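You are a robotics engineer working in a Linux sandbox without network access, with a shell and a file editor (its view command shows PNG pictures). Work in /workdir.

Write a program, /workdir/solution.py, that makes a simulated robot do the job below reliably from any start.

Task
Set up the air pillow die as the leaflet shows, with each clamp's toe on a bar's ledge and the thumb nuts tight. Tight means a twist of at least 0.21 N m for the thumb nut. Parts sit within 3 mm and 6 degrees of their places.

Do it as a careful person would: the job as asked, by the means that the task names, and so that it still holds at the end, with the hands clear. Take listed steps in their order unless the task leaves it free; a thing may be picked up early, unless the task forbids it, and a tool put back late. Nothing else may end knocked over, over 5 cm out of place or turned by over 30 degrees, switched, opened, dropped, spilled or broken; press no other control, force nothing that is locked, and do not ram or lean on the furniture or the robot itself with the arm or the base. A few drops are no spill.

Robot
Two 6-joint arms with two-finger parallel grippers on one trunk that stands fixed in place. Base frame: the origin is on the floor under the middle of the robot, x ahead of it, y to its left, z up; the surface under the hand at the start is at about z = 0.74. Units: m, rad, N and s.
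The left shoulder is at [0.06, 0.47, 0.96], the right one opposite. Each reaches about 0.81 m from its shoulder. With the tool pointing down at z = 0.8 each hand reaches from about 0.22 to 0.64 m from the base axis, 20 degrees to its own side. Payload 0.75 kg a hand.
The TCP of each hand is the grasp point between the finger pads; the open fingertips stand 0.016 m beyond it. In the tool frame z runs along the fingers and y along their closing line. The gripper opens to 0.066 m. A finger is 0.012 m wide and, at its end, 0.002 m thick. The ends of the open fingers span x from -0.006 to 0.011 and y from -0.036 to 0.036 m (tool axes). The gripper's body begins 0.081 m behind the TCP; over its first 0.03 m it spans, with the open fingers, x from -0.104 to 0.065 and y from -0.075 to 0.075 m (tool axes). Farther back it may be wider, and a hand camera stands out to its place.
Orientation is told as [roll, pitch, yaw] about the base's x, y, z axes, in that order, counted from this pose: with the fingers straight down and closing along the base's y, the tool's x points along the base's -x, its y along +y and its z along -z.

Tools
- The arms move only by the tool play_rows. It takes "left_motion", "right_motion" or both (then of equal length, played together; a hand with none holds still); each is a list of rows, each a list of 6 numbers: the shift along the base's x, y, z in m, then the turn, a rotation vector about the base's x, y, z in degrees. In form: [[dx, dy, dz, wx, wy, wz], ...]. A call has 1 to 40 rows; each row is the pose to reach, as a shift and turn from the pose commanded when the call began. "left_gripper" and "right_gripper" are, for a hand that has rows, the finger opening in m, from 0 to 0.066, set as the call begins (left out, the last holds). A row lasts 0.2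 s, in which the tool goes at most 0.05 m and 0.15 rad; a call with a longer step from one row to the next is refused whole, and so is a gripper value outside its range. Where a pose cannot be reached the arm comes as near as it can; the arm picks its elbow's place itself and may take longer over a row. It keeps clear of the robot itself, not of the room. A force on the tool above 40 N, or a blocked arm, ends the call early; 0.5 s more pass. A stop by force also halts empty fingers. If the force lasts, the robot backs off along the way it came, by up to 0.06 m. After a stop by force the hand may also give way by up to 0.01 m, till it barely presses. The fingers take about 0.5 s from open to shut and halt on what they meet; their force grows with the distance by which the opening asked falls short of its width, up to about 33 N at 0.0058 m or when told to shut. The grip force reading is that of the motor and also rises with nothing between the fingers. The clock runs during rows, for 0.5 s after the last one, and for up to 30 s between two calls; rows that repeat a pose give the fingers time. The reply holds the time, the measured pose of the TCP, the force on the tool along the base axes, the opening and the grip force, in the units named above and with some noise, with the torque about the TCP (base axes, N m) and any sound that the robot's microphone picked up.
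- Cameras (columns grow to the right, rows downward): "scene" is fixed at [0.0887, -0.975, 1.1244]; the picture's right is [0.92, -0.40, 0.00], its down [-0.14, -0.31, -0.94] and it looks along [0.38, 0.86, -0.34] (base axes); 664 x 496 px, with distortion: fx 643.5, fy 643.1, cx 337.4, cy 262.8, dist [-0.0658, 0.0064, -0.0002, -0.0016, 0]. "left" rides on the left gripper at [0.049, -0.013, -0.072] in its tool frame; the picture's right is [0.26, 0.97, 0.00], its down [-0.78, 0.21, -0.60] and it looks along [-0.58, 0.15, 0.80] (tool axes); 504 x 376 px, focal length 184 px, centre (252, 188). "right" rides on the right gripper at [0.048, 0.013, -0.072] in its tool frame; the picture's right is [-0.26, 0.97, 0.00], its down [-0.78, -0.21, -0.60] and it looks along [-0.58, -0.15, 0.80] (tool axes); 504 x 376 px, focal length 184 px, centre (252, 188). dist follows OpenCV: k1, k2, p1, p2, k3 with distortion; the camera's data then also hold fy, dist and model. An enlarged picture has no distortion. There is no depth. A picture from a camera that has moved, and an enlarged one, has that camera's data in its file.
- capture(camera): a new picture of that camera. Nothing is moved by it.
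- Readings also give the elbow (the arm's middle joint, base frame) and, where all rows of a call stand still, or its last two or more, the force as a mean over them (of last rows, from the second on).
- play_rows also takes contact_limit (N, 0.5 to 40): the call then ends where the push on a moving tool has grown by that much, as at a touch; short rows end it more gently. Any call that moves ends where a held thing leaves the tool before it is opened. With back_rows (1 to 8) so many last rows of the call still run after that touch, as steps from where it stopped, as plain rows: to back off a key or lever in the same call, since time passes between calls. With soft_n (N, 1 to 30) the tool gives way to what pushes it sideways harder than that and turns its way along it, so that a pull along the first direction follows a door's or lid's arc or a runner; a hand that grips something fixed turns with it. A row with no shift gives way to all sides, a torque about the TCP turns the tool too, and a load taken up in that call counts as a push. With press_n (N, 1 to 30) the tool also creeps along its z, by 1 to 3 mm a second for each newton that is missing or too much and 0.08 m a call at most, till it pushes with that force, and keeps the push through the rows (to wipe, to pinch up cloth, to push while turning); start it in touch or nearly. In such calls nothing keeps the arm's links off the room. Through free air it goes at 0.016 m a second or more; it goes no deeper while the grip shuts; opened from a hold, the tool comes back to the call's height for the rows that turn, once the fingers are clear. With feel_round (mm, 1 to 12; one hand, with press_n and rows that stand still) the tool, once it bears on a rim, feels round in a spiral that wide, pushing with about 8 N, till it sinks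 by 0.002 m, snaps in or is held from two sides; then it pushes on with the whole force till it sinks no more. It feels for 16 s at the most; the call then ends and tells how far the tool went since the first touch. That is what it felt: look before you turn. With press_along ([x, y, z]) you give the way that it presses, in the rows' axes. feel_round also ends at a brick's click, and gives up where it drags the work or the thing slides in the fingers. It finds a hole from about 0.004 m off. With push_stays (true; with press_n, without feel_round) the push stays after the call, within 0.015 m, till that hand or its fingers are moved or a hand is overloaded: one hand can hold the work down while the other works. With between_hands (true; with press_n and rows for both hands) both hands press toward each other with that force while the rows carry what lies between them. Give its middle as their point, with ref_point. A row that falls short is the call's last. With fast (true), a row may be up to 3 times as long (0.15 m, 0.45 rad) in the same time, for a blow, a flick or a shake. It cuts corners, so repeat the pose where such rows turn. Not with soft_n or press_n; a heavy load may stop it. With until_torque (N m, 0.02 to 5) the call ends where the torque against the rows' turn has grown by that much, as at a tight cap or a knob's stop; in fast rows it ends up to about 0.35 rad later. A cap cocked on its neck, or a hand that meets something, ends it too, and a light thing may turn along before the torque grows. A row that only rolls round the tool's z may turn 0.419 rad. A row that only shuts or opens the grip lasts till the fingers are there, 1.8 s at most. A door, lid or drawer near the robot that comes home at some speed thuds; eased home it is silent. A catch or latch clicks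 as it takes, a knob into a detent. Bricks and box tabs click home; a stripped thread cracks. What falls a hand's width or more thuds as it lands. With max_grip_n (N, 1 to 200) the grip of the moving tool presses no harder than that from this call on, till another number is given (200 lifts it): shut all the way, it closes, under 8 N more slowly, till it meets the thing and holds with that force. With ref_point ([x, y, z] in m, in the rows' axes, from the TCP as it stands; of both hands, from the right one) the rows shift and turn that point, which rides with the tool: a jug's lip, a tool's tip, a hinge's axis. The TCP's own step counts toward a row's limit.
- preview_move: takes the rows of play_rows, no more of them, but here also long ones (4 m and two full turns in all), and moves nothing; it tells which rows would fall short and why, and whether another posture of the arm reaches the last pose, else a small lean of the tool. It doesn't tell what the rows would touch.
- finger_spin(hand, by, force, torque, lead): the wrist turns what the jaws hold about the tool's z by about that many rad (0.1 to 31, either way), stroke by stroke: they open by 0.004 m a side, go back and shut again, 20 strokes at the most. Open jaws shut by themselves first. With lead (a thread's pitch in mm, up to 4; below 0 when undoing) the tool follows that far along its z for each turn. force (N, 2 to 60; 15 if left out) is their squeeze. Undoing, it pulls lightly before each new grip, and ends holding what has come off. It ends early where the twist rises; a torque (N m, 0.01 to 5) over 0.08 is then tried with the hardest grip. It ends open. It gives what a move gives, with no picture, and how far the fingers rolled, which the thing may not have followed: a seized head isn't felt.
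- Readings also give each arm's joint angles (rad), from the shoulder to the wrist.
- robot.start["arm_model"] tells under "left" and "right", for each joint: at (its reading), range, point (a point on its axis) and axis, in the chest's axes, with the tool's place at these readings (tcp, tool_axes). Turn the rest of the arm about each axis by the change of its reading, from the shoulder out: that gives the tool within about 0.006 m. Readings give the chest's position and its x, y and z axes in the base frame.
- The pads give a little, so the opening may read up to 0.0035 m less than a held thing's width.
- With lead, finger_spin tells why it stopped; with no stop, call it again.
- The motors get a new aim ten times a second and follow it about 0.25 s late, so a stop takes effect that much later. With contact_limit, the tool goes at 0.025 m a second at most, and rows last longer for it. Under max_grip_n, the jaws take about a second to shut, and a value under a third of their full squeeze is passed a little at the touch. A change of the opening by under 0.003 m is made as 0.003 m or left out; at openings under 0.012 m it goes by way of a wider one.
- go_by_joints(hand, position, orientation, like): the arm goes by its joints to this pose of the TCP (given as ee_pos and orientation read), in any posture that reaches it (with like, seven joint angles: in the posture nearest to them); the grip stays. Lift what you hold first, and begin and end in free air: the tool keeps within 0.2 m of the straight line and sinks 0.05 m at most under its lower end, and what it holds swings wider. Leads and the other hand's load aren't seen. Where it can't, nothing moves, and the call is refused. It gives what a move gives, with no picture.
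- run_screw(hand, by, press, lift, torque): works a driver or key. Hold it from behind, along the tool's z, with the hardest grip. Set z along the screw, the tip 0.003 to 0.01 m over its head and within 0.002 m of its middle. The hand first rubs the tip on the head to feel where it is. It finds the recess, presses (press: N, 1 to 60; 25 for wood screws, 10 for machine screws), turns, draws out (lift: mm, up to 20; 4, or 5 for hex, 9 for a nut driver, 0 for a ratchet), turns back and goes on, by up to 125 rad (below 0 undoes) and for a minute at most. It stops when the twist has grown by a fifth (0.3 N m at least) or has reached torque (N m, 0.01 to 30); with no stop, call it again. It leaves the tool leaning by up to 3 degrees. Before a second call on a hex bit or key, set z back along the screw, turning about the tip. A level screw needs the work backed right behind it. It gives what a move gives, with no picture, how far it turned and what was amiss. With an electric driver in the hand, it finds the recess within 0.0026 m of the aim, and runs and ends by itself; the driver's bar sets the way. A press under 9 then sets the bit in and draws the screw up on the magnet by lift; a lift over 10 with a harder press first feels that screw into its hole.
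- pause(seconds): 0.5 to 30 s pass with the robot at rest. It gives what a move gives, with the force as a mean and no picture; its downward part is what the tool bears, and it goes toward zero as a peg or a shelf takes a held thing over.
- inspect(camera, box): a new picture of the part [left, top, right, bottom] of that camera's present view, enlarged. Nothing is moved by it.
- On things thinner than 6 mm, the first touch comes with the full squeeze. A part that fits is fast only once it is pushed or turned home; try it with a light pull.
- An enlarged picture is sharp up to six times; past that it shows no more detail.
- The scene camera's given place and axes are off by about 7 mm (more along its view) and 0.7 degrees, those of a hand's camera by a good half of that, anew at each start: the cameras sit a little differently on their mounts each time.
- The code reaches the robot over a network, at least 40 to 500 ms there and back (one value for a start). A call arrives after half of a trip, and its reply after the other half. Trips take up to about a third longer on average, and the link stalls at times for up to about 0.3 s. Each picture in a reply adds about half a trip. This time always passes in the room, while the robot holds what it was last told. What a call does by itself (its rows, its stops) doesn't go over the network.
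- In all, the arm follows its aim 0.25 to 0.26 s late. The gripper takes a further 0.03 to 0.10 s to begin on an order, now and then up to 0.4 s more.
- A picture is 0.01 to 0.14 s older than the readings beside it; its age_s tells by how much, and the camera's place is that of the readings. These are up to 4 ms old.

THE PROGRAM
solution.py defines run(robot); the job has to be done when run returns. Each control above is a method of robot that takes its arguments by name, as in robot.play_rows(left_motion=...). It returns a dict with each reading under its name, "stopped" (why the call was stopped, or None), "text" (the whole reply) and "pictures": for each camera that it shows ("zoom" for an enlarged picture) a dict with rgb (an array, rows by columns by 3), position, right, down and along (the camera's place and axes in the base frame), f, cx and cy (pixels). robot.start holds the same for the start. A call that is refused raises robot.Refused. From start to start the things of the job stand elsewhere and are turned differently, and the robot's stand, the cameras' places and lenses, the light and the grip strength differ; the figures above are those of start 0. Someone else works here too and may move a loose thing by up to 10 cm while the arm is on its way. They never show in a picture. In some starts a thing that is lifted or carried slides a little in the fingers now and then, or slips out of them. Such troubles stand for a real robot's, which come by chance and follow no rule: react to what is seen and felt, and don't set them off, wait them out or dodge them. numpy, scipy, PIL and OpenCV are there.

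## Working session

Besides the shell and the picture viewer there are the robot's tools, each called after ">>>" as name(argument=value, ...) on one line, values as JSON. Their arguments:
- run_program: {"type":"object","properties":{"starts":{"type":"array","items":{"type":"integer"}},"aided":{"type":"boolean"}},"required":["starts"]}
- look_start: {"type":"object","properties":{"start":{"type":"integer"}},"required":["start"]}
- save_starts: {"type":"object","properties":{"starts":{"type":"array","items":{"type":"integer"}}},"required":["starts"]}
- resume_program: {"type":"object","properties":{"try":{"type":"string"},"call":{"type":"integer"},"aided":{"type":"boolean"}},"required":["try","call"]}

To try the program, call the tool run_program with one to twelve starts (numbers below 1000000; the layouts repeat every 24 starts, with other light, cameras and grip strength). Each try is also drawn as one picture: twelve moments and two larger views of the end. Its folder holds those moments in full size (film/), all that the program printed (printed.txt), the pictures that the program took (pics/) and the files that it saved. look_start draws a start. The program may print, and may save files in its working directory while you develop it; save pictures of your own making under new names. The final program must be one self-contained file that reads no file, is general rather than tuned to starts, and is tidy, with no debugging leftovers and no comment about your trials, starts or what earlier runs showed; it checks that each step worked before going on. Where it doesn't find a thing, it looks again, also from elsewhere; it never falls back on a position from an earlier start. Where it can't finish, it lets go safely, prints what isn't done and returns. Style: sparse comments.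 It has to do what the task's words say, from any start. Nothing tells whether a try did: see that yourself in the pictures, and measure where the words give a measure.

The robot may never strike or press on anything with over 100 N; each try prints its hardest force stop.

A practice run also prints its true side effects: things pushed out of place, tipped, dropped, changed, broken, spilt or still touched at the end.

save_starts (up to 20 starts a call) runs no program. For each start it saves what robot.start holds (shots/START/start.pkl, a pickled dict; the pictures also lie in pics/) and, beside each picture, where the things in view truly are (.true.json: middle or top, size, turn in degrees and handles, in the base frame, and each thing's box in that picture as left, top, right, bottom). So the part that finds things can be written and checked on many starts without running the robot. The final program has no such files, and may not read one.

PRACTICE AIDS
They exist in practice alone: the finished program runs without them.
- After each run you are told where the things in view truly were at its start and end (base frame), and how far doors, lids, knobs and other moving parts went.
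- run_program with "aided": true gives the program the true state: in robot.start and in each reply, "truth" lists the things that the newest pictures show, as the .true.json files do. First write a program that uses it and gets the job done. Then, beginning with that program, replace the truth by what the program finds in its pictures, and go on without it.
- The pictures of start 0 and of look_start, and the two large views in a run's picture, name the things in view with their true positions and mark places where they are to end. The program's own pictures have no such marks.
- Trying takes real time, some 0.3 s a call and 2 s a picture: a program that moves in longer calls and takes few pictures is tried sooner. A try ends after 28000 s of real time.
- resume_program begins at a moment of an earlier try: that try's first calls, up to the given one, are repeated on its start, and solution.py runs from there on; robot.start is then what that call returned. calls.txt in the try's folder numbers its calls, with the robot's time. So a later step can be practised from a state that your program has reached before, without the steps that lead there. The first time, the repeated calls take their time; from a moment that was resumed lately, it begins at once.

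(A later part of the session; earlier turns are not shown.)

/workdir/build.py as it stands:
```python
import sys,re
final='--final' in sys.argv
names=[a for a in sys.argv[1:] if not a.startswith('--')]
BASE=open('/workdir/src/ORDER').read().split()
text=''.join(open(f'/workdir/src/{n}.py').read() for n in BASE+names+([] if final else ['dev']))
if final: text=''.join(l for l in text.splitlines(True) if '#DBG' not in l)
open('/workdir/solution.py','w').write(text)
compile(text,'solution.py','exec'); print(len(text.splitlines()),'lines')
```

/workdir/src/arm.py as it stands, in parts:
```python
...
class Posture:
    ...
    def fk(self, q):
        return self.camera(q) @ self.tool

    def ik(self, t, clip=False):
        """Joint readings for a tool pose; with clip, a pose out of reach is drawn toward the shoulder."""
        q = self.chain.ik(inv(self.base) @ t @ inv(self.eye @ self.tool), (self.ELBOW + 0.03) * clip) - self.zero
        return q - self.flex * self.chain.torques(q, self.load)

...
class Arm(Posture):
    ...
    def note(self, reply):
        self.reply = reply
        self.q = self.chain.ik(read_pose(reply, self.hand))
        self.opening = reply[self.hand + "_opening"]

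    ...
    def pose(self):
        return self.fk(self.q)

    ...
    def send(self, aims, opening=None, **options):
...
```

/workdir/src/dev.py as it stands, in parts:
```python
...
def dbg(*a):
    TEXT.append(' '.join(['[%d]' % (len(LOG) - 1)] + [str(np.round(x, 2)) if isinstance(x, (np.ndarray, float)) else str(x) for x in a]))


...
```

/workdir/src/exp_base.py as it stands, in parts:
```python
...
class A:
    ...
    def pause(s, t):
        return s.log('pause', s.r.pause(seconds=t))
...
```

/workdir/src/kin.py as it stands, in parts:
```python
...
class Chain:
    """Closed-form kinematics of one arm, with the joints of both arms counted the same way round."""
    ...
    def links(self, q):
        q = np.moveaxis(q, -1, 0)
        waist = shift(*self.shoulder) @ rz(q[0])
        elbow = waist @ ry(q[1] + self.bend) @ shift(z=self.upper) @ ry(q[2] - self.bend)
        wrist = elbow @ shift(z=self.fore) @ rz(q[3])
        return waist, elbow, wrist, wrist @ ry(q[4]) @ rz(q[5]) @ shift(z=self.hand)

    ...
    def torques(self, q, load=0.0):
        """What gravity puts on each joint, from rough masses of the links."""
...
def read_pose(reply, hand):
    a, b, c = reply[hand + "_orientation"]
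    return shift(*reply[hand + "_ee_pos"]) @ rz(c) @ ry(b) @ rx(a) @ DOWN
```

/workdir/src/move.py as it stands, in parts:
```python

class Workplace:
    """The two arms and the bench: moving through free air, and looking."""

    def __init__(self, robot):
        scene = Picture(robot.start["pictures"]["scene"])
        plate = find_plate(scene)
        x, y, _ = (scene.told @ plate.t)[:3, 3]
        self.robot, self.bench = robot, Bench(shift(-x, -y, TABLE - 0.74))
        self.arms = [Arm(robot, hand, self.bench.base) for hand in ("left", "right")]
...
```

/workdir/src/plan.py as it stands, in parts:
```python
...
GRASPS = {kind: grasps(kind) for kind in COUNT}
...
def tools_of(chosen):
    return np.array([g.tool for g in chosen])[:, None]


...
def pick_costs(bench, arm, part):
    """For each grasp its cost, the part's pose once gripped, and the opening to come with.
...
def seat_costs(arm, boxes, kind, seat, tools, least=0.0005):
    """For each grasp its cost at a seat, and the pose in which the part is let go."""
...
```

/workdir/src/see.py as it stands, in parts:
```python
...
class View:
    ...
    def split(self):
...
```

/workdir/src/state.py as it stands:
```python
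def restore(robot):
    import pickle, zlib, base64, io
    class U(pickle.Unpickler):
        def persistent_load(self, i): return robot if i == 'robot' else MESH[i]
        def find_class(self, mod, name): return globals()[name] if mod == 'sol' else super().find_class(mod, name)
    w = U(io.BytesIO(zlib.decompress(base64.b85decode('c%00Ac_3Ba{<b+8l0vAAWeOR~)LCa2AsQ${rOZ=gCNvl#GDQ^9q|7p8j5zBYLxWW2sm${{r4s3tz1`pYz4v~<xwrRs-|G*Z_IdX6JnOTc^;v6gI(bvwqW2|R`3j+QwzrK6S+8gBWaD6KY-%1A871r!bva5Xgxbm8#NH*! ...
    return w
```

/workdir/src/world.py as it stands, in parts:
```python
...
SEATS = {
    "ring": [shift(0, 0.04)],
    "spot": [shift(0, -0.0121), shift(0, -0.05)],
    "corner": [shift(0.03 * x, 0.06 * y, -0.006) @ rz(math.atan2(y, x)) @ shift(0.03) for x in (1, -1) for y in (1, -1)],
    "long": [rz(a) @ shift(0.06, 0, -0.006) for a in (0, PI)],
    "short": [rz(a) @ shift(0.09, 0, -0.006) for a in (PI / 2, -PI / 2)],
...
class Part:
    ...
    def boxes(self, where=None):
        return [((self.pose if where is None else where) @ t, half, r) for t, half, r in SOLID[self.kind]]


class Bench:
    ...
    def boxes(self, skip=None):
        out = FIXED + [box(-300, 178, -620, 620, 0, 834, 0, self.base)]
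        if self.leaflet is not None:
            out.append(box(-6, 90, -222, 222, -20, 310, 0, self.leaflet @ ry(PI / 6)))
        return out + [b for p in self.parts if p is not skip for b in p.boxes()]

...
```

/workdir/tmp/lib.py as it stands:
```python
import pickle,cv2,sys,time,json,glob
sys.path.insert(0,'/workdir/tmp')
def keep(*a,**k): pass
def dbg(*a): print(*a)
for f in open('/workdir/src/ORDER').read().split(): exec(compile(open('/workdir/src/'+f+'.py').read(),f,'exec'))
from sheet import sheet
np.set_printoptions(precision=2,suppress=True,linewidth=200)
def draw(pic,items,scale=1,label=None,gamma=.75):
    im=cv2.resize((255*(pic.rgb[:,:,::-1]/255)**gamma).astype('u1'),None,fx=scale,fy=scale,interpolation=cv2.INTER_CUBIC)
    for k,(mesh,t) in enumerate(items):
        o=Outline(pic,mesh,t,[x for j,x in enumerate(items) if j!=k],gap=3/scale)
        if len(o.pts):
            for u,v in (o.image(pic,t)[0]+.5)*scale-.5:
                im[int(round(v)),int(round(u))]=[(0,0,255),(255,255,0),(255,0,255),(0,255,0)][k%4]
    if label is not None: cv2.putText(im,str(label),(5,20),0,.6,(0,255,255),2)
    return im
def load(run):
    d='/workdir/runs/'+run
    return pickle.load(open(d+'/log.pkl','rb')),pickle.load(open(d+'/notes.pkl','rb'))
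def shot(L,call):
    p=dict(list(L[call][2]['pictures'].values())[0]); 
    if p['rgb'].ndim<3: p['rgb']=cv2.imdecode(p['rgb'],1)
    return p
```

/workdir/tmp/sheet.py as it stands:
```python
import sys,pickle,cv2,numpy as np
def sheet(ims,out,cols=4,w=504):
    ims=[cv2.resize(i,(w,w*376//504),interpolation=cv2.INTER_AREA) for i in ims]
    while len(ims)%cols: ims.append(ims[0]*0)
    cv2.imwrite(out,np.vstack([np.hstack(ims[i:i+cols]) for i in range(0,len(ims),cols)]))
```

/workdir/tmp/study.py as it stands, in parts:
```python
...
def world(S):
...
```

```bash
cd /workdir; grep -vE "settle|search|identify|cal |leaflet|plate\?|step|grip" runs/020_start22/dbg.txt | sed 's/  */ /g' | cut -c1-170 | sed -n '22,135p'
```

```text
[102] down 0 9.0 [ 0.54 0.4 -0.58 -1.04 -1.19 0.52]
[107] placed 0.78 0.78 228 [ 0.51 0.41 -0.46 -1.45 -4.51 -0.01] [ 0.53 0.44 -0.55 -2.69 -3.05 733.46]
[107] MOVE spot ('right', True, np.float64(0.1), 10, 0.0, 42) [ -61.17 -178.04 -3.51] [ 0. -50. 0.] 151.1
[110] seen 0.82 216 0.95 [ 0.36 0.72 0.08 -0.9 -3.92 -0.02]
[113] seen 0.74 226 0.96 [ 0.11 0.15 -0.05 2.04 0.07 -0. ]
[118] closed 18.6
[120] inhand 0.87 0.89 169 [-0.1 0.02 0.1 2.24 -0.86 1.23] [-0.11 0.02 0.12 2.31 -1.05 -0.72] 18.6
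[120] PUT True 0.02 [ 0. 0. 0. 0. 0. 733.04]
[123] inhand 0.9 0.89 164 [ 0.05 -0.02 -0.08 -2.3 -0.38 -4.03] [ 0.05 -0.03 -0.08 -2.31 -0.31 -12.75] 18.4
[130] down 0 9.0 [ 0.11 0.21 -0.49 0.13 -1.9 5.37]
[135] placed 0.72 0.72 225 [ 0.15 -0.07 -0.42 -1.94 -4.45 0.01] [ 0.18 -0.03 -0.53 -3.06 -3.16 738.23]
[135] MOVE corner ('left', True, np.float64(0.5), 25, 0.0, 0) [127.71 253.91 -0.56] [51.21 81.21 -6. ] 182.0
[139] seen 0.74 304 0.94 [-0.95 0.65 0.34 -0.33 1.75 3.29]
[141] seen 0.7 271 0.92 [-0.04 -0.46 0.38 -1.79 1.24 -1.72]
[145] closed 12.6
[148] inhand 0.7 0.7 206 [ 0.76 -0.18 -0.03 3.82 -4.72 -59.23] [ 0.75 -0.16 -0.02 4.14 -4.13 -59.48] 12.6
[148] PUT True 0.1 [0. 0. 0. 0. 0. 0.]
[151] inhand 0.66 0.66 214 [-0.07 0.26 -0.04 7.75 3.97 2.14] [-0.07 0.24 -0.04 7.02 3.93 2. ] 12.6
[158] down 0 6.0 [ 0.7 -0.13 -0.06 -2.75 -4.88 1.76]
[158] along -0.75
[159] along 0.27
[164] placed 0.58 0.58 301 [ 0.46 0.1 -0.21 0.44 -0.13 -0.06] [ 0.47 0.08 -0.25 0.61 -0.08 0.04]
[164] MOVE corner ('left', False, np.float64(1.4), 0, 0.0, 0) [-15.79 193.29 -0.06] [ 51.21 -81.21 -6. ] 217.9
[167] seen 0.72 317 0.85 [-0.65 -0.36 0.3 -2.14 2.64 4.13]
[170] seen 0.7 283 0.87 [ 0.05 -0.17 0.05 -1.47 0.59 0.72]
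[175] closed 12.2
[177] inhand 0.73 0.74 222 [ 0.27 0.58 -0.1 0.45 8.91 29.98] [ 0.28 0.57 -0.16 0.77 8.84 30.63] 12.2
[177] PUT False 1.37 [-171.49 64. -16. ]
[180] inhand 0.74 0.74 215 [-0.01 -0.05 -0.05 -2.05 0.65 0.49] [-0. -0.04 -0.07 -1.65 0.61 0.76] 12.2
[184] MOVE corner ('right', True, np.float64(0.2), 10, 0.0, 0) [-172. 64. 0.] [ 51.21 -81.21 -6. ] 242.8
[188] seen 0.81 310 0.92 [ 1.22 -0.34 -0.13 1.34 -1.93 -1.32]
[191] seen 0.79 294 0.95 [ 0.33 0.26 -0.21 -0.1 -1.46 -0.62]
[194] closed 12.4
[196] inhand 0.81 0.8 227 [ 0.4 0.1 0.13 -4.08 4.59 7.71] [ 0.38 0.1 0.19 -3.39 5.03 8.27] 12.4
[196] PUT True 0.07 [0. 0. 0. 0. 0. 0.]
[199] inhand 0.8 0.79 227 [ 0.01 0.03 -0.1 -1.92 0.57 -1.1 ] [ 0.01 0.04 -0.14 -2.31 0.55 -1.3 ] 12.4
[206] down 0 6.0 [ 0.33 0.48 0.2 1.16 -5.93 1.29]
[206] along 0.72
[207] along -0.54
[208] along -0.52
[209] along 0.8
[210] along 0.68
[216] placed 0.78 0.78 316 [-0.31 0.39 0.43 2.61 -3.33 11.7 ] [-0.29 0.35 0.48 2.33 -4.18 11.83]
[216] MOVE corner ('left', True, np.float64(0.4), 0, 0.0, 0) [ 86.59 412.91 0. ] [-51.21 81.21 -6. ] 281.9
[220] seen 0.71 333 0.93 [-0.8 -0.02 0.21 3.36 3.97 2.73]
[224] seen 0.64 328 0.92 [ 0.06 0.07 0.05 -0.44 -0.12 1.17]
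[226] closed 12.2
[228] inhand 0.74 0.73 241 [ 0.38 -0.12 -0.11 2.66 6.81 -60.29] [ 0.4 -0.12 -0.13 3.1 5.93 -61.26] 12.2
[228] PUT True 0.39 [0. 0. 0. 0. 0. 0.]
[231] inhand 0.7 0.69 242 [ 0.03 -0.11 -0.1 -6.58 -0.37 2.05] [ 0.03 -0.1 -0.14 -6.55 -0.46 1.41] 12.2
[236] down 0 6.0 [-0.36 -0.18 0.22 1.3 2.43 -0.63]
[236] along 0.4
[237] along 0.47
[238] along 0.4
[239] along -0.0
[245] placed 0.7 0.72 334 [ -0.09 0.06 0.51 2.64 -2.4 -26.55] [ -0.1 0.02 0.72 3.38 -1.41 -25.88]
[245] MOVE corner ('left', False, np.float64(1.4), 0, 0.0, 0) [-15.49 375.1 -0.35] [-51.21 -81.21 -6. ] 319.3
[248] seen 0.69 325 0.86 [-0.39 0.13 0.71 -1.49 1.12 5.36]
[250] seen 0.68 287 0.86 [-0.1 -0.17 -0.04 0.08 -0.44 0.07]
[252] closed 12.2
[254] inhand 0.75 0.76 221 [ 0.38 -0.01 0.14 0.16 3.31 24.22] [ 0.34 0.01 0.24 -0.45 3.6 23.25] 12.2
[254] PUT False 1.33 [-171.49 48. -16. ]
[257] inhand 0.74 0.73 218 [ 0.04 -0.01 -0.06 -0.42 -0.77 1.41] [ 0.05 -0.02 -0.08 -0.75 -0.88 1.7 ] 12.2
[261] MOVE corner ('right', True, np.float64(0.1), 0, 0.0, 0) [-172. 48. 0.] [-51.21 -81.21 -6. ] 341.3
[265] seen 0.86 307 0.9 [ 1.06 0.41 0.03 -0.33 -3.66 -0.4 ]
[267] seen 0.85 293 0.88 [-0.03 0.13 -0.07 -0.36 0.52 -0.54]
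[272] closed 12.2
[274] inhand 0.82 0.82 237 [ 0.2 0.01 0.02 0.72 13.46 -42.65] [ 0.2 0.01 0.01 0.67 13.49 -42.84] 12.2
[274] PUT True 0.08 [ 0. -0. 0. 0. 0. 0.]
[277] inhand 0.73 0.72 230 [ 0.03 -0.07 -0.07 -3.31 -0.55 -0.15] [ 0.03 -0.08 -0.04 -3.6 -0.64 0.29] 12.2
[282] down 0 6.0 [ 0.11 0.36 0.04 -0.02 1.57 -0.72]
[282] along -0.21
[287] placed 0.76 0.74 313 [-0.26 -0.05 0.18 2.07 -2.07 1.73] [-0.25 -0.05 0.27 2.65 -2.44 1.73]
[287] MOVE long ('left', False, np.float64(2.9), 0, 0.0, 0) [-125.7 328.38 0.04] [60. 0. -6.] 375.6
[291] seen 0.8 322 0.92 [ 0.19 -1.43 0.29 -0.73 -7.94 1.96]
[293] seen 0.78 331 0.87 [-0.04 -0.03 0.09 0.82 -1.26 -1.55]
[296] closed 11.5
[298] inhand 0.82 0.82 245 [ 0.02 -0.05 0.1 -2.97 -1.34 -0.28] [ 0. -0.04 0.22 -1.65 -1.51 -0.06] 11.5
[298] PUT False 2.85 [-175. 176. -16.]
[301] inhand 0.72 0.72 241 [-0.01 0.02 0.01 0.9 0.44 0.32] [-0.01 0.02 0.03 0.95 0.47 0.31] 11.5
[306] MOVE long ('right', True, np.float64(1.6), 36, -0.01, 0) [-172. 176. 0.] [60. 0. -6.] 402.1
[310] seen 0.9 363 0.92 [-0.31 -0.86 0.15 -0.31 -3.56 3.64]
[313] seen 0.73 264 0.81 [ 0.34 1.76 -0.33 5.74 -1.56 1.53]
[315] closed 11.5
[317] inhand 0.71 0.71 201 [ 0.05 -0.24 0.09 4.17 -4.98 -1.4 ] [-0.05 -0.32 0.55 9.4 -6.63 0.19] 11.5
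[317] PUT True 0.65 [0. 0. 0. 0. 0. 0.]
[320] inhand 0.73 0.73 203 [-0.08 -0.06 0.12 0.94 0.42 1.13] [-0.07 -0.09 0.13 0.79 -0.22 0.98] 11.5
[320] gap 0.15 1.2
[327] down 0 32.0 [-1.78 0.44 18.32 -0.28 7.07 3.46]
[332] down 0 6.0 [-0.06 0.32 0.3 4.54 -1.15 -0.76]
[337] placed 0.94 0.95 306 [ 0.29 0.56 0.29 0.1 -2.26 3.12] [ 0.27 0.98 0.46 -2.44 -2.08 2.93]
[337] MOVE long ('left', True, np.float64(2.6), 25, 0.0, 22) [164.88 407.21 -0.44] [-60. 0. -6.] 441.4
[341] seen 0.7 447 0.93 [ 0.68 0.5 0.44 3.44 -4. -3.46]
[345] seen 0.74 331 0.91 [ 0.27 0.16 0.01 1.31 1.93 -1.48]
[348] closed 11.7
[349] UPSET stopped in row 8 (left hand): the force on the tool passed its limit at 40 N (the readings are from after the stop); the commanded pose is now the measured on
[350] UPSET stopped in row 8 (left hand): the force on the tool passed its limit at 40 N (the readings are from after the stop); the commanded pose is now the measured on
[351] UPSET stopped in row 6 (left hand): the force on the tool passed its limit at 40 N (the readings are from after the stop); the commanded pose is now the measured on
[352] UPSET stopped in row 8 (left hand): the force on the tool passed its limit at 40 N (the readings are from after the stop); the commanded pose is now the measured on
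[356] inhand 0.6 0.6 226 [-0.12 -1.15 0.37 2.81 4.18 0.2 ] [-0.09 -1.22 0.84 5.85 6.94 -0.38] 11.5
[356] PUT True 0.2 [0. 0. 0. 0. 0. 0.]
[357] UPSET stopped in row 11 (left hand): the force on the tool passed its limit at 40 N (the readings are from after the stop); the commanded pose is now the measured o
[361] inhand 0.54 0.64 232 [ 0.13 0.17 -0.87 47.67 19.31 14.16] [ 0.01 0.36 -3.94 23.9 4.23 16.62] 11.5
[361] PUT True 0.26 [0. 0. 0. 0. 0. 0.]
[366] inhand 0.66 0.67 230 [ 0.41 0.23 0.32 6.71 -10.48 -2.54] [ 0.47 0.1 1.33 12.63 -5.48 -3.8 ] 11.5
[366] gap 0.8 0.59
[373] down 0 32.0 [-0.73 -0.14 16.46 0.28 2.5 -0.32]
[377] down 0 6.0 [ 3.63 -3.97 6.43 -16.87 -14.6 2.84]
[378] down 0 6.0 [ 3.26 -3.51 6.32 -21.02 -12.77 4.68]
[379] UPSET stopped in row 4 (left hand): the force on the tool passed its limit at 40 N (the readings are from after the stop); the commanded pose is now the measured on
[380] UPSET stopped in row 4 (left hand): the force on the tool passed its limit at 40 N (the readings are from after the stop); the commanded pose is now the measured on
[381] UPSET stopped in row 6 (left hand): the force on the tool passed its limit at 40 N (the readings are from after the stop); the commanded pose is now the measured on
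[382] UPSET stopped in row 7 (left hand): the force on the tool passed its limit at 40 N (the readings are from after the stop); the commanded pose is now the measured on
[383] UPSET stopped in row 7 (left hand): the force on the tool passed its limit at 40 N (the readings are from after the stop); the commanded pose is now the measured on
```

View /workdir/runs/020_start8/film.png

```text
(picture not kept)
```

```bash
cd /workdir; cat > tmp/t.py <<'E'
exec(open('/workdir/tmp/lib.py').read())
L,N=load('020_start22')
print(L[349][2]['text'][:700])
for c in list(range(338,358))+list(range(365,384)):
    n,k,r=L[c]
    if n in('play_rows','go_by_joints'):
        print(c,n[:4],len(k.get('left_motion',[])),np.array(r['left_ee_pos'])*1000,np.array(r['left_force']),np.array(r['left_joint angles']),bool(r['stopped']), np.array(k['left_motion'][-1][:3])*1000 if n[0]=='p' else '')
print(Chain(L[0][2]['arm_model']['left'],np.array(L[0][2]['chest position'])).bend)
E
python tmp/t.py
```

```text
time_s: 459.9
left_ee_pos: [0.6758, 0.3623, 0.7794]
left_orientation: [-0.054, -0.445, -1.155]
left_force: [7.9, -0.4, -3.6]
left_wrist_torque: [-0.06, 0.12, -0.02]
left_opening: 0.0115
left_finger_force: 32.6
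left_joint angles: [0.042, 1.161, 0.0, 0.63, 0.449, 1.23, -1.253]
left_elbow: [0.359, 0.4569, 1.0251]
right_ee_pos: [0.3323, -0.4186, 1.0014]
right_orientation: [0.002, -0.009, 0.0]
right_force: [2.6, -0.1, 1.4]
right_wrist_torque: [0.02, 0.2, 0.0]
right_opening: 0.066
right_finger_force: 0.1
right_joint angles: [0.187, -0.253, 0.0, 2.04, 0.0, 1.347, 0.187]
right_elbow: [0.0431, -0.4729, 1.2652]
left joints allow a turn about the tool's z of: [1.745, -4.189]
chest position: [0.0001, -0Traceback (most recent call last):
  File "/workdir/tmp/t.py", line 7, in <module>
    print(c,n[:4],len(k.get('left_motion',[])),np.array(r['left_ee_pos'])*1000,np.array(r['left_force']),np.array(r['left_joint angles']),bool(r['stopped']), np.array(k['left_motion'][-1][:3])*1000 if n[0]=='p' else '')
                                                                                                                                                                       ~^^^^^^^^^^^^^^^
KeyError: 'left_motion'
```

```bash
cd /workdir; sed -i "s/np.array(k\['left_motion'\]\[-1\]\[:3\])\*1000 if n\[0\]=='p' else ''/np.array(k['left_motion'][-1][:3])*1000 if 'left_motion' in k else ''/; s/^print(L\[349.*/print(L[349][2]['stopped'])/" tmp/t.py; python tmp/t.py | sed 's/  */ /g'
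```

```text
stopped in row 8 (left hand): the force on the tool passed its limit at 40 N (the readings are from after the stop); the commanded pose is now the measured one
338 play 0 [ 330.3 420.3 1001.9] [1. 0.7 0.1] [ 0.18 -0.26 0. 2.04 -0. 1.35 0.18] False 
339 play 13 [689.1 360.8 823. ] [-2.7 0.7 -1.2] [ 0.04 1.1 0. 0.62 0.45 1.23 -1.24] False [ 361.6 -59.21 -164.42]
342 play 7 [689.2 360.1 783.7] [-6.8 0.5 -0.1] [ 0.04 1.16 0. 0.62 0.46 1.17 -1.28] False [ 0.8 -0.28 -42.5 ]
343 play 3 [685.5 361.2 771.7] [ 6.2 -0.1 -3.4] [ 0.04 1.16 0. 0.65 0.46 1.15 -1.28] False [-0.01 0.27 -0.38]
344 play 3 [687.3 359.9 778.9] [-8.4 0.1 -0.3] [ 0.04 1.16 0. 0.64 0.46 1.16 -1.29] False [ 0.04 -0. 0.29]
346 play 5 [687.3 360.6 771.1] [ 5.3 0.1 -1.5] [ 0.04 1.17 0. 0.65 0.46 1.14 -1.3 ] False [ 0.03 -0.08 -7.95]
347 play 3 [687.4 361.3 770.5] [11.7 -0.4 -2.5] [ 0.04 1.17 0. 0.65 0.47 1.14 -1.3 ] False [ 0.02 -0.03 0.02]
348 play 1 [686.8 361.9 771.1] [-3.2 -1.1 0.4] [ 0.04 1.17 0. 0.65 0.47 1.14 -1.3 ] False [0. 0. 0.]
349 play 9 [675.8 362.3 779.4] [ 7.9 -0.4 -3.6] [ 0.04 1.16 0. 0.63 0.45 1.23 -1.25] True [-1.85 -0.7 64.96]
350 play 8 [662.1 362.7 778.9] [ 9.9 0. -3.4] [ 0.04 1.16 0. 0.63 0.44 1.3 -1.22] True [-2.37 -0.39 53.55]
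351 play 8 [655.6 364.6 783.7] [10. -0.1 -3.6] [ 0.04 1.16 0. 0.61 0.42 1.35 -1.2 ] True [-2.45 -0.35 55.67]
352 play 8 [641.6 365.3 787.5] [13.6 0.7 -5.2] [ 0.04 1.15 0. 0.61 0.42 1.44 -1.16] True [-2.32 -0.29 52.23]
353 play 8 [634. 366.4 811.9] [ 23.9 -1.7 -11.4] [ 0.04 1.13 0. 0.57 0.41 1.53 -1.12] False [-2.21 -0.21 49.85]
354 go_b 0 [637.8 365.5 832.6] [ 1.3 0.2 -8.7] [ 0.04 1.12 0. 0.53 0.41 1.57 -1.11] False 
355 play 5 [639. 365.3 839.8] [10.8 -0.1 -4.3] [ 0.04 1.11 0. 0.52 0.41 1.57 -1.1 ] False [-3.19 0.4 -9.72]
357 play 14 [543.3 54.6 814.1] [-5.1 4. -3.7] [ 0.61 1.07 0. 0.67 0.36 1.17 -0.88] True [-179.23 -420.77 -0.93]
367 play 5 [459.9 -51. 814.7] [ 4.5 -5.6 -7.1] [ 0.83 1.11 0. 0.61 0.32 1.11 -0.81] False [ 1.02 -0.18 -14.56]
368 play 3 [456.4 -50.1 809.9] [ 1.2 -0.7 -8.7] [ 0.83 1.11 0. 0.63 0.33 1.1 -0.82] False [-0.38 -0.42 0.38]
369 play 4 [459.1 -52.3 818. ] [-6.4 6.6 -6.6] [ 0.83 1.1 0. 0.61 0.33 1.11 -0.82] False [ 0.4 -0.07 0.9 ]
370 play 3 [458.8 -51.3 814.3] [ 2.1 -2.8 -7.1] [ 0.83 1.1 0. 0.62 0.32 1.1 -0.81] False [ 0.08 -0.05 0.36]
371 play 3 [458.6 -50.8 810.4] [ 18.4 -20.5 -8.8] [ 0.83 1.1 0. 0.63 0.33 1.09 -0.82] False [ 0.05 -0.05 0.56]
372 play 4 [458. -50.2 811.3] [-0.2 1.3 -8. ] [ 0.83 1.1 0. 0.64 0.33 1.1 -0.82] False [ 0.07 -0.08 0.66]
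373 play 4 [460. -52. 803.] [ 6.2 -6.9 -6.9] [ 0.83 1.11 0. 0.64 0.33 1.07 -0.83] False [ 0.67 -0.63 -13.56]
374 play 3 [459.6 -51.6 799.3] [-8.8 9.4 -3.7] [ 0.83 1.11 0. 0.65 0.33 1.05 -0.84] False [ 0.21 -0.6 -11.52]
375 play 3 [459.5 -52.1 799. ] [-8. 9.4 -4.9] [ 0.83 1.12 0. 0.65 0.34 1.05 -0.84] False [ 0.12 0.34 -0.69]
376 play 3 [460.4 -51.8 795. ] [ 0.4 0.3 -5.5] [ 0.83 1.13 0. 0.65 0.33 1.05 -0.83] False [ 0.11 -0.1 -0.29]
377 play 6 [464.5 -55.7 793.1] [ 14.9 -16.5 -1.9] [ 0.83 1.14 0. 0.63 0.34 1.03 -0.84] False [ 0.47 -0.57 -11.35]
378 play 7 [464.2 -55.2 793. ] [ 0.4 -1.7 -0.9] [ 0.83 1.13 0. 0.64 0.34 1.02 -0.84] False [ 0.12 0.01 -3.04]
379 play 4 [459.7 -48.7 788.3] [-3.3 3.3 -0.9] [ 0.83 1.13 0. 0.65 0.33 1.05 -0.84] True [-0.47 0.42 15.16]
380 play 8 [460.3 -44.1 786.7] [-6.2 7.1 -0.3] [ 0.82 1.12 0. 0.69 0.33 1.03 -0.85] True [-2.17 1.56 49.09]
381 play 8 [460. -43.1 789.3] [-2.9 3.6 -0.1] [ 0.82 1.12 0. 0.68 0.33 1.05 -0.84] True [-2.24 1.58 50.76]
382 play 8 [457.7 -42.1 794.5] [ 10.1 -10.1 -1. ] [ 0.83 1.11 0. 0.67 0.32 1.08 -0.87] True [-2.15 1.52 48.64]
383 play 8 [447.6 -33.7 797.1] [-6.8 9.3 -1.8] [ 0.83 1.11 0. 0.65 0.31 1.17 -0.84] True [-1.95 1.4 43.97]
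0.19604597147256167
```

```bash
cd /workdir; cat > tmp/t.py <<'E'
exec(open('/workdir/tmp/lib.py').read())
for run in ('020_start22','020_start8','020_start1','014_start7'):
    L,N=load(run); print(run)
    ch={h:Chain(L[0][2]['arm_model'][h],np.array(L[0][2]['chest position'])) for h in('left','right')}
    for n in N:
        if n['tag']=='follow' and n['goal'][1]<n['before'][1]-.015:
            t=ch[n['hand']].torques(n['before'],n['load'])[1]
            if t>11.3: print(n['call'],n['hand'],n['load'],'tau %.1f'%t,'q %.3f -> %.3f miss %.1f'%(n['before'][1],n['goal'][1],(n['q'][1]-n['goal'][1])*1000),'elb %.2f'%n['before'][2],'edge %.1f aim %.1f'%((n['edge'][1]-n['goal'][1])*1000,(n['aim'][1]-n['goal'][1])*1000))
E
python tmp/t.py | sed 's/  */ /g'
```

```text
020_start22
316 right 0.38 tau 12.1 q 0.984 -> 0.873 miss -0.3 elb 1.11 edge -51.5 aim -29.6
353 left 0.38 tau 12.3 q 1.156 -> 1.098 miss 33.1 elb 0.60 edge -50.7 aim -29.3
358 left 0.38 tau 12.6 q 1.077 -> 1.051 miss 15.8 elb 0.67 edge -52.3 aim -30.3
368 left 0.38 tau 12.8 q 1.111 -> 1.091 miss 15.9 elb 0.61 edge -56.0 aim -34.1
369 left 0.38 tau 12.8 q 1.107 -> 1.091 miss 13.3 elb 0.63 edge -58.0 aim -35.1
385 left 0.38 tau 12.6 q 1.104 -> 1.066 miss 32.1 elb 0.63 edge -65.2 aim -36.4
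406 left 0.38 tau 12.3 q 1.177 -> 1.130 miss -19.9 elb 0.40 edge -65.6 aim -35.8
410 left 0.38 tau 11.9 q 1.034 -> 0.998 miss 47.2 elb 0.74 edge -62.2 aim -33.9
413 left 0.38 tau 11.9 q 1.008 -> 0.872 miss -12.6 elb 0.67 edge -62.4 aim -33.8
431 right 0.38 tau 11.6 q 0.928 -> 0.833 miss 0.1 elb 1.09 edge -50.6 aim -30.0
433 right 0.38 tau 11.5 q 0.834 -> 0.506 miss 11.2 elb 1.07 edge -42.2 aim -24.7
020_start8
341 left 0.38 tau 11.4 q 0.904 -> 0.832 miss 0.8 elb 1.07 edge -45.8 aim -25.8
020_start1
287 left 0.38 tau 11.8 q 0.976 -> 0.907 miss 0.5 elb 0.95 edge -48.0 aim -27.1
014_start7
```

```bash
cd /workdir; cat > tmp/t.py <<'E'
exec(open('/workdir/tmp/lib.py').read())
L,N=load('020_start22')
ch=Chain(L[0][2]['arm_model']['left'],np.array(L[0][2]['chest position']))
F={n['call']:n for n in N if n['tag']=='follow'}
for c in list(range(346,358))+list(range(358,416)):
    n,k,r=L[c]
    if 'left_motion' in k or k.get('hand')=='left':
        q=ch.ik(read_pose(r,'left')); t=ch.fk(q)
        # shoulder torque from the reading
        w,e,wr,tool=ch.links(q); f=np.array(r['left_force']); T=np.array(r['left_wrist_torque'])
        ts=w[:3,1]@(np.cross(tool[:3,3]-w[:3,3],f)+T)
        print(c,'t %.0f'%r['time_s'],'q1 %.3f q2 %.3f'%(q[1],q[2]),'model %.1f'%ch.torques(q,.38)[1],'read %.2f'%ts,'STOP' if r['stopped'] else '', 'goal %.3f aim %.3f'%(F[c]['goal'][1],F[c]['aim'][1]) if c in F else '')
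E
python tmp/t.py | sed 's/  */ /g'
```

```text
346 t 456 q1 1.167 q2 0.653 model 12.7 read 0.02 goal 1.171 aim 1.145
347 t 457 q1 1.169 q2 0.651 model 12.7 read -0.66 goal 1.171 aim 1.146
348 t 458 q1 1.167 q2 0.653 model 12.6 read 0.16 
349 t 460 q1 1.160 q2 0.632 model 12.6 read 0.92 STOP 
350 t 462 q1 1.159 q2 0.629 model 12.5 read 0.43 STOP 
351 t 464 q1 1.157 q2 0.614 model 12.4 read 0.53 STOP 
352 t 466 q1 1.156 q2 0.602 model 12.3 read 0.85 STOP 
353 t 468 q1 1.131 q2 0.571 model 12.3 read 3.09 goal 1.098 aim 1.069
354 t 469 q1 1.116 q2 0.531 model 12.3 read 4.71 
355 t 470 q1 1.107 q2 0.525 model 12.3 read 1.37 goal 1.113 aim 1.082
357 t 474 q1 1.077 q2 0.670 model 12.6 read 3.18 STOP 
358 t 476 q1 1.067 q2 0.649 model 12.6 read 4.69 goal 1.051 aim 1.021
359 t 476 q1 1.067 q2 0.624 model 12.6 read 5.75 
360 t 478 q1 1.066 q2 0.610 model 12.6 read 2.44 goal 1.063 aim 1.031
362 t 480 q1 1.087 q2 0.564 model 12.8 read 2.25 goal 1.080 aim 1.048
367 t 483 q1 1.111 q2 0.607 model 12.8 read 3.44 goal 1.091 aim 1.058
368 t 484 q1 1.107 q2 0.629 model 12.8 read 5.41 goal 1.091 aim 1.057
369 t 485 q1 1.104 q2 0.610 model 12.8 read 5.48 goal 1.091 aim 1.056
370 t 486 q1 1.104 q2 0.622 model 12.8 read 3.98 goal 1.091 aim 1.055
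371 t 488 q1 1.103 q2 0.637 model 12.8 read 1.77 goal 1.091 aim 1.054
372 t 489 q1 1.101 q2 0.638 model 12.8 read 5.26 goal 1.091 aim 1.053
373 t 490 q1 1.116 q2 0.640 model 12.8 read 2.91 goal 1.109 aim 1.070
374 t 492 q1 1.115 q2 0.654 model 12.8 read 4.37 goal 1.126 aim 1.087
375 t 493 q1 1.117 q2 0.650 model 12.8 read 5.07 goal 1.126 aim 1.088
376 t 494 q1 1.124 q2 0.649 model 12.8 read 3.42 goal 1.126 aim 1.089
377 t 496 q1 1.141 q2 0.627 model 12.9 read -2.14 goal 1.144 aim 1.107
378 t 498 q1 1.134 q2 0.642 model 12.8 read 0.09 goal 1.149 aim 1.112
379 t 499 q1 1.131 q2 0.654 model 12.8 read 1.54 STOP 
380 t 500 q1 1.118 q2 0.687 model 12.7 read 1.86 STOP 
381 t 502 q1 1.115 q2 0.681 model 12.7 read 0.95 STOP 
382 t 504 q1 1.111 q2 0.668 model 12.7 read -1.50 STOP 
383 t 506 q1 1.105 q2 0.658 model 12.6 read 3.18 STOP 
384 t 508 q1 1.104 q2 0.629 model 12.6 read 1.14 STOP 
385 t 510 q1 1.098 q2 0.594 model 12.5 read 1.38 goal 1.066 aim 1.030
386 t 511 q1 1.090 q2 0.552 model 12.6 read 5.49 
387 t 513 q1 1.082 q2 0.510 model 12.6 read 3.95 goal 1.085 aim 1.047
389 t 514 q1 1.176 q2 0.391 model 12.9 read 1.74 goal 1.167 aim 1.129
394 t 517 q1 1.184 q2 0.377 model 13.0 read 0.50 goal 1.190 aim 1.151
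395 t 518 q1 1.168 q2 0.341 model 13.0 read 0.03 goal 1.190 aim 1.152
396 t 519 q1 1.192 q2 0.429 model 12.9 read 1.36 STOP 
397 t 521 q1 1.197 q2 0.447 model 12.8 read 2.18 STOP 
398 t 523 q1 1.200 q2 0.441 model 12.8 read 0.94 STOP 
399 t 524 q1 1.200 q2 0.458 model 12.7 read -4.23 STOP 
400 t 526 q1 1.186 q2 0.416 model 12.7 read 1.17 STOP 
401 t 528 q1 1.179 q2 0.432 model 12.6 read 4.48 STOP 
402 t 530 q1 1.187 q2 0.372 model 12.6 read 0.56 STOP 
403 t 531 q1 1.193 q2 0.433 model 12.5 read -2.13 STOP 
404 t 533 q1 1.176 q2 0.407 model 12.4 read 4.29 STOP 
405 t 535 q1 1.177 q2 0.405 model 12.3 read 3.86 STOP 
406 t 537 q1 1.110 q2 0.445 model 12.2 read 0.86 goal 1.130 aim 1.094
407 t 538 q1 1.110 q2 0.407 model 12.2 read 2.42 
409 t 540 q1 1.034 q2 0.739 model 11.9 read 0.60 STOP 
410 t 542 q1 1.045 q2 0.619 model 12.0 read 0.18 goal 0.998 aim 0.964
411 t 542 q1 1.008 q2 0.671 model 11.9 read 0.16 
413 t 544 q1 0.859 q2 0.980 model 11.3 read 3.63 goal 0.872 aim 0.838
```

```bash
cd /workdir; cat > tmp/t.py <<'E'
exec(open('/workdir/tmp/study.py').read().split("if __name__")[0])
for S in map(int,sys.argv[1:]):
    bench,arms,X,Y=world(S); out=[]
    for kind in ('ring','spot','corner'):
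        for seat in SEATS[kind]:
            p=[p for p in bench.parts if p.kind==kind and p.seat is None][0]; p.pose=p.seat=seat
    G=GRASPS['long']; T=tools_of(G)[:,0]
    for p in [p for p in bench.parts if p.kind=='long']:
        best=99
        for a in arms:
            c,src,op=pick_costs(bench,a,p); ok=np.isfinite(c)
            if ok.any(): best=min(best,a.chain.torques(a.ik(src[ok]@T[ok]),.38)[:,1].min())
        out.append('pick %.1f'%best)
    for seat in SEATS['long']:
        best=[99]; cheap=(99,0)
        for a in arms:
            c,tg=seat_costs(a,bench.boxes(),'long',seat,tools_of(G)); ok=np.isfinite(c)
            if ok.any():
                t=a.chain.torques(a.ik(tg@T),.38)[:,1]; best.append(t[ok].min()); c=c+[g.cost for g in G]; cheap=min(cheap,(c.min(),t[c.argmin()]))
        out.append('seat %.1f (%.1f)'%(min(best),cheap[1]))
    print(S,X,Y,*out,flush=True)
E
(python tmp/t.py 0 1 2 3 4 5 6 7 8 9 10 11 > tmp/s1.txt & python tmp/t.py 12 13 14 15 16 17 18 19 20 21 22 23 > tmp/s2.txt; wait); cat tmp/s1.txt tmp/s2.txt; python - <<'E'
exec(open('/workdir/tmp/lib.py').read())
L,N=load('020_start22')
ch=Chain(L[0][2]['arm_model']['right'],np.array(L[0][2]['chest position']))
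for n in N:
    if n['tag']=='follow' and 316<=n['call']<=333: print(n['call'],'%.1f'%ch.torques(n['q'],n['load'])[1],'%.3f %.3f %.3f'%(n['before'][1],n['goal'][1],n['q'][1]),(n['q']-n['goal'])*1000)
E
```

```text
0 0.47 -0.05 pick 8.4 pick 12.1 seat 11.5 (12.6) seat 9.4 (11.5)
1 0.42 0.1 pick 6.1 pick 7.6 seat 10.1 (11.7) seat 8.0 (10.0)
2 0.52 0 pick 8.2 pick 7.8 seat 12.8 (13.0) seat 10.8 (12.2)
3 0.52 -0.05 pick 7.4 pick 9.9 seat 12.2 (12.9) seat 10.1 (11.8)
4 0.42 -0.1 pick 7.1 pick 10.6 seat 10.1 (11.7) seat 8.0 (10.0)
5 0.52 0.05 pick 6.9 pick 12.3 seat 12.2 (12.9) seat 10.2 (11.8)
6 0.52 0.1 pick 5.5 pick 6.0 seat 11.9 (12.7) seat 9.6 (11.4)
7 0.47 -0.05 pick 5.9 pick 8.3 seat 11.5 (12.6) seat 9.4 (11.5)
8 0.47 0.05 pick 5.5 pick 6.4 seat 11.5 (12.6) seat 9.4 (11.5)
9 0.57 0.05 pick 12.1 pick 9.7 seat 12.9 (13.0) seat 11.0 (12.3)
10 0.47 0 pick 8.1 pick 8.7 seat 12.1 (12.8) seat 10.1 (11.9)
11 0.42 0.1 pick 6.5 pick 5.1 seat 10.1 (11.7) seat 8.0 (10.0)
12 0.52 -0.05 pick 8.4 pick 8.5 seat 12.2 (12.9) seat 10.1 (11.8)
13 0.52 0 pick 6.2 pick 9.0 seat 12.8 (13.0) seat 10.8 (12.2)
14 0.47 -0.1 pick 8.0 pick 6.9 seat 11.0 (12.2) seat 8.8 (10.7)
15 0.47 0 pick 6.9 pick 8.7 seat 12.1 (12.7) seat 10.1 (11.9)
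16 0.47 0.05 pick 7.5 pick 8.2 seat 11.5 (12.6) seat 9.4 (11.5)
17 0.57 -0.05 pick 7.7 pick 9.6 seat 12.9 (13.0) seat 11.0 (12.3)
18 0.42 -0.1 pick 8.4 pick 6.2 seat 10.1 (11.7) seat 8.0 (10.0)
19 0.42 0.05 pick 5.8 pick 9.1 seat 10.7 (12.1) seat 8.7 (10.8)
20 0.52 0 pick 8.8 pick 7.0 seat 12.8 (13.0) seat 10.8 (12.2)
21 0.47 -0.05 pick 7.6 pick 7.5 seat 11.5 (12.6) seat 9.4 (11.5)
22 0.52 -0.05 pick 12.4 pick 6.8 seat 12.2 (12.9) seat 10.1 (11.8)
23 0.42 -0.1 pick 6.3 pick 8.0 seat 10.1 (11.7) seat 8.0 (10.0)
316 12.0 0.984 0.873 0.873 [ 1.01 -0.31  7.11 -6.42  0.22  2.84]
318 12.8 0.873 1.138 1.143 [-4.28  4.27 13.02 -0.44 -6.81 -8.37]
321 12.8 1.143 1.158 1.150 [-4.69 -8.   18.05  3.34 -5.9  -7.89]
322 12.8 1.150 1.158 1.155 [-2.28 -2.95  8.72 -1.76 -3.01 -3.1 ]
323 12.8 1.155 1.158 1.155 [-2.44 -2.73  9.06  1.4  -4.71 -5.04]
324 12.8 1.155 1.158 1.163 [ 0.97  4.52 -4.2  -2.41  2.74  0.85]
325 12.8 1.163 1.158 1.161 [ 1.1   2.88 10.91  1.81 -3.43 -1.42]
326 12.8 1.161 1.158 1.160 [  1.14   2.37  20.4    1.26 -10.04  -1.97]
327 12.8 1.160 1.181 1.185 [ 0.45  4.79 -0.66  3.28  3.57 -1.47]
328 12.9 1.185 1.201 1.206 [-0.13  5.72 -7.08  4.18 -1.15 -1.75]
329 12.8 1.206 1.201 1.195 [-0.15 -5.34 14.47  1.94  3.43 -1.14]
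330 12.8 1.195 1.201 1.193 [ 0.11 -7.39 11.34 -2.76 -5.74  2.57]
331 12.9 1.193 1.201 1.206 [ -0.8    4.97 -12.53  -2.15   9.86   2.19]
332 12.8 1.206 1.223 1.215 [ 0.02 -7.67  9.54  5.1  -3.96 -3.64]
```

```bash
cd /workdir; python tmp/snap.py 020_start22 348 | cut -c1-200; cat > src/e10.py <<'E'


def state(tag, arm):
    r = arm.reply; h = arm.hand
    w, e, wr, tool = arm.chain.links(arm.q); f = np.array(r[h + '_force']); T = np.array(r[h + '_wrist_torque'])
    ts = [l[:3, 1] @ (np.cross(tool[:3, 3] - l[:3, 3], f) + T) for l in (w, e)]
    dbg(tag, 't %.1f' % r['time_s'], 'q', arm.q[[1, 2, 4]] * 1000, 'lag', (arm.q - arm.aim)[[1, 2, 4]] * 1000, 'tau', np.array(ts), 'F', f, 'z %.1f' % (arm.pose[2, 3] * 1000), 'model %.1f' % arm.chain.torques(arm.q, .38)[1])


def run(robot):
    w = restore(robot); arm = w.arms[0]; arm.note(robot.start); arm.held = None; arm.load = .38
    state('start', arm)
    def go(d, tag):
        try:
            arm.send([arm.aim + np.array(d) / 1000])
        except Upset as e:
            dbg('STOP')
        state(tag, arm)
        for _ in range(2):
            arm.note(robot.capture(camera='left')); state('   ', arm)
    for k in range(9):
        go([0, -12, -3, 0, 0, 0], 'up')
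    for k in range(4):
        arm.note(robot.pause(seconds=2)); state('pause', arm)
    for k in range(6):
        go([0, 0, 12 * (-1) ** (k + 1), 0, 0, 0], 'dither')
E
python - <<'E'
import re
s=open('/workdir/src/state.py').read()
print(len(s))
E
sed -i 's/^class Workplace:/class Workplace:/' src/move.py; cat > src/nojob.py <<'E'
E
python build.py job state e10
```

```text
state at 348 [('nut', False), ('clamp', False), ('short', False), ('clamp', False), ('nut', False), ('clamp', False), ('nut', False), ('clamp', False), ('nut', False), ('short', False), ('ring', True)
46734
1903 lines
```

>>> resume_program(try="020_start22", call=348)

```text
start 22: the program ran to its end; ended at 459 s after 2 calls; force stops 0; side effects: pillow rule is still touched; picture: runs/021_start22/film.png
truly, at the start (base frame, m): corner electrode middle [0.606, 0.363, 0.756], turned -77.0 degrees; corner electrode middle [0.647, 0.204, 0.756], turned 14.0 degrees; corner electrode middle [0.504, 0.143, 0.756], turned -41.0 degrees; corner electrode middle [0.504, 0.325, 0.756], turned -41.0 degrees; long bar electrode middle [0.684, 0.357, 0.756], turned 88.0 degrees; toe clamp middle [0.345, -0.089, 0.745], turned -35.0 degrees; short bar electrode middle [0.5, 0.219, 0.756], turned -32.0 degrees; toe clamp middle [0.386, -0.428, 0.745], turned -43.0 degrees; long bar electrode middle [0.395, 0.278, 0.756], turned -12.0 degrees; toe clamp middle [0.34, -0.319, 0.745], turned -22.0 degrees; short bar electrode middle [0.502, 0.428, 0.756], turned -174.0 degrees; toe clamp middle [0.405, -0.277, 0.745], turned 173.0 degrees; valve ring electrode middle [0.47, -0.309, 0.753], turned -38.0 degrees; spot electrode middle [0.634, -0.436, 0.753], turned 145.0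 degrees; spot electrode middle [0.459, -0.227, 0.753], turned 126.0 degrees; thumb nut middle [0.619, -0.247, 0.747], turned 21.0 degrees
truly, at the end (base frame, m): corner electrode middle [0.469, 0.031, 0.766], turned 88.0 degrees; corner electrode middle [0.571, 0.032, 0.766], turned 0.0 degrees; corner electrode middle [0.571, -0.132, 0.766], turned -91.0 degrees; corner electrode middle [0.469, -0.131, 0.766], turned -180.0 degrees; long bar electrode middle [0.683, 0.357, 0.757], turned 110.0 degrees; toe clamp middle [0.345, -0.089, 0.745], turned -35.0 degrees; short bar electrode middle [0.5, 0.219, 0.756], turned -32.0 degrees; toe clamp middle [0.386, -0.428, 0.745], turned -43.0 degrees; long bar electrode middle [0.583, -0.05, 0.766], turned -90.0 degrees; toe clamp middle [0.34, -0.319, 0.745], turned -22.0 degrees; short bar electrode middle [0.502, 0.428, 0.756], turned -174.0 degrees; toe clamp middle [0.405, -0.277, 0.745], turned 173.0 degrees; valve ring electrode middle [0.52, -0.01, 0.769], turned -61.0 degrees; spot electrode middle [0.52, -0.062, 0.769], turned 175.0 degrees; spot electrode middle [0.52, -0.1, 0.769], turned 122.0 degrees; thumb nut middle [0.619, -0.247, 0.747], turned 21.0 degrees
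Traceback (most recent call last):
  File "solution.py", line 1895, in run
    _run(Logged(robot))
    ~~~~^^^^^^^^^^^^^^^
  File "solution.py", line 1839, in run
    go([0, -12, -3, 0, 0, 0], 'up')
    ~~^^^^^^^^^^^^^^^^^^^^^^^^^^^^^
  File "solution.py", line 1837, in go
    arm.note(robot.capture(camera='left')); state('   ', arm)
    ~~~~~~~~^^^^^^^^^^^^^^^^^^^^^^^^^^^^^^
  File "solution.py", line 586, in note
    self.q = self.chain.ik(read_pose(reply, self.hand))
                           ~~~~~~~~~^^^^^^^^^^^^^^^^^^
  File "solution.py", line 133, in read_pose
    a, b, c = reply[hand + "_orientation"]
              ~~~~~^^^^^^^^^^^^^^^^^^^^^^^
KeyError: 'left_orientation'

calls 3 real 1 cpu 1
```

```bash
cd /workdir; sed -i "s/arm.note(robot.capture(camera='left'))/arm.note(robot.pause(seconds=.5))/; s/for _ in range(2):/for _ in range(1):/" src/e10.py; python build.py job state e10
```

```text
1903 lines
```

>>> resume_program(try="020_start22", call=348)

```text
start 22: the program ran to its end; ended at 496 s after 34 calls; force stops 1, the hardest at 40 N; side effects: pillow rule is still touched; picture: runs/022_start22/film.png
truly, at the start (base frame, m): corner electrode middle [0.606, 0.363, 0.756], turned -77.0 degrees; corner electrode middle [0.647, 0.204, 0.756], turned 14.0 degrees; corner electrode middle [0.504, 0.143, 0.756], turned -41.0 degrees; corner electrode middle [0.504, 0.325, 0.756], turned -41.0 degrees; long bar electrode middle [0.684, 0.357, 0.756], turned 88.0 degrees; toe clamp middle [0.345, -0.089, 0.745], turned -35.0 degrees; short bar electrode middle [0.5, 0.219, 0.756], turned -32.0 degrees; toe clamp middle [0.386, -0.428, 0.745], turned -43.0 degrees; long bar electrode middle [0.395, 0.278, 0.756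], turned -12.0 degrees; toe clamp middle [0.34, -0.319, 0.745], turned -22.0 degrees; short bar electrode middle [0.502, 0.428, 0.756], turned -174.0 degrees; toe clamp middle [0.405, -0.277, 0.745], turned 173.0 degrees; valve ring electrode middle [0.47, -0.309, 0.753], turned -38.0 degrees; spot electrode middle [0.634, -0.436, 0.753], turned 145.0 degrees; spot electrode middle [0.459, -0.227, 0.753], turned 126.0 degrees; thumb nut middle [0.619, -0.247, 0.747], turned 21.0 degrees
truly, at the end (base frame, m): corner electrode middle [0.469, 0.031, 0.766], turned 88.0 degrees; corner electrode middle [0.571, 0.032, 0.766], turned 0.0 degrees; corner electrode middle [0.571, -0.132, 0.766], turned -91.0 degrees; corner electrode middle [0.469, -0.131, 0.766], turned -180.0 degrees; long bar electrode middle [0.692, 0.359, 0.772], turned 110.0 degrees; toe clamp middle [0.345, -0.089, 0.745], turned -35.0 degrees; short bar electrode middle [0.5, 0.219, 0.756], turned -32.0 degrees; toe clamp middle [0.386, -0.428, 0.745], turned -43.0 degrees; long bar electrode middle [0.583, -0.05, 0.766], turned -90.0 degrees; toe clamp middle [0.34, -0.319, 0.745], turned -22.0 degrees; short bar electrode middle [0.502, 0.428, 0.756], turned -174.0 degrees; toe clamp middle [0.405, -0.277, 0.745], turned 173.0 degrees; valve ring electrode middle [0.52, -0.01, 0.769], turned -61.0 degrees; spot electrode middle [0.52, -0.062, 0.769], turned 175.0 degrees; spot electrode middle [0.52, -0.1, 0.769], turned 122.0 degrees; thumb nut middle [0.619, -0.247, 0.747], turned 21.0 degrees
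calls 35 real 28 cpu 0
```

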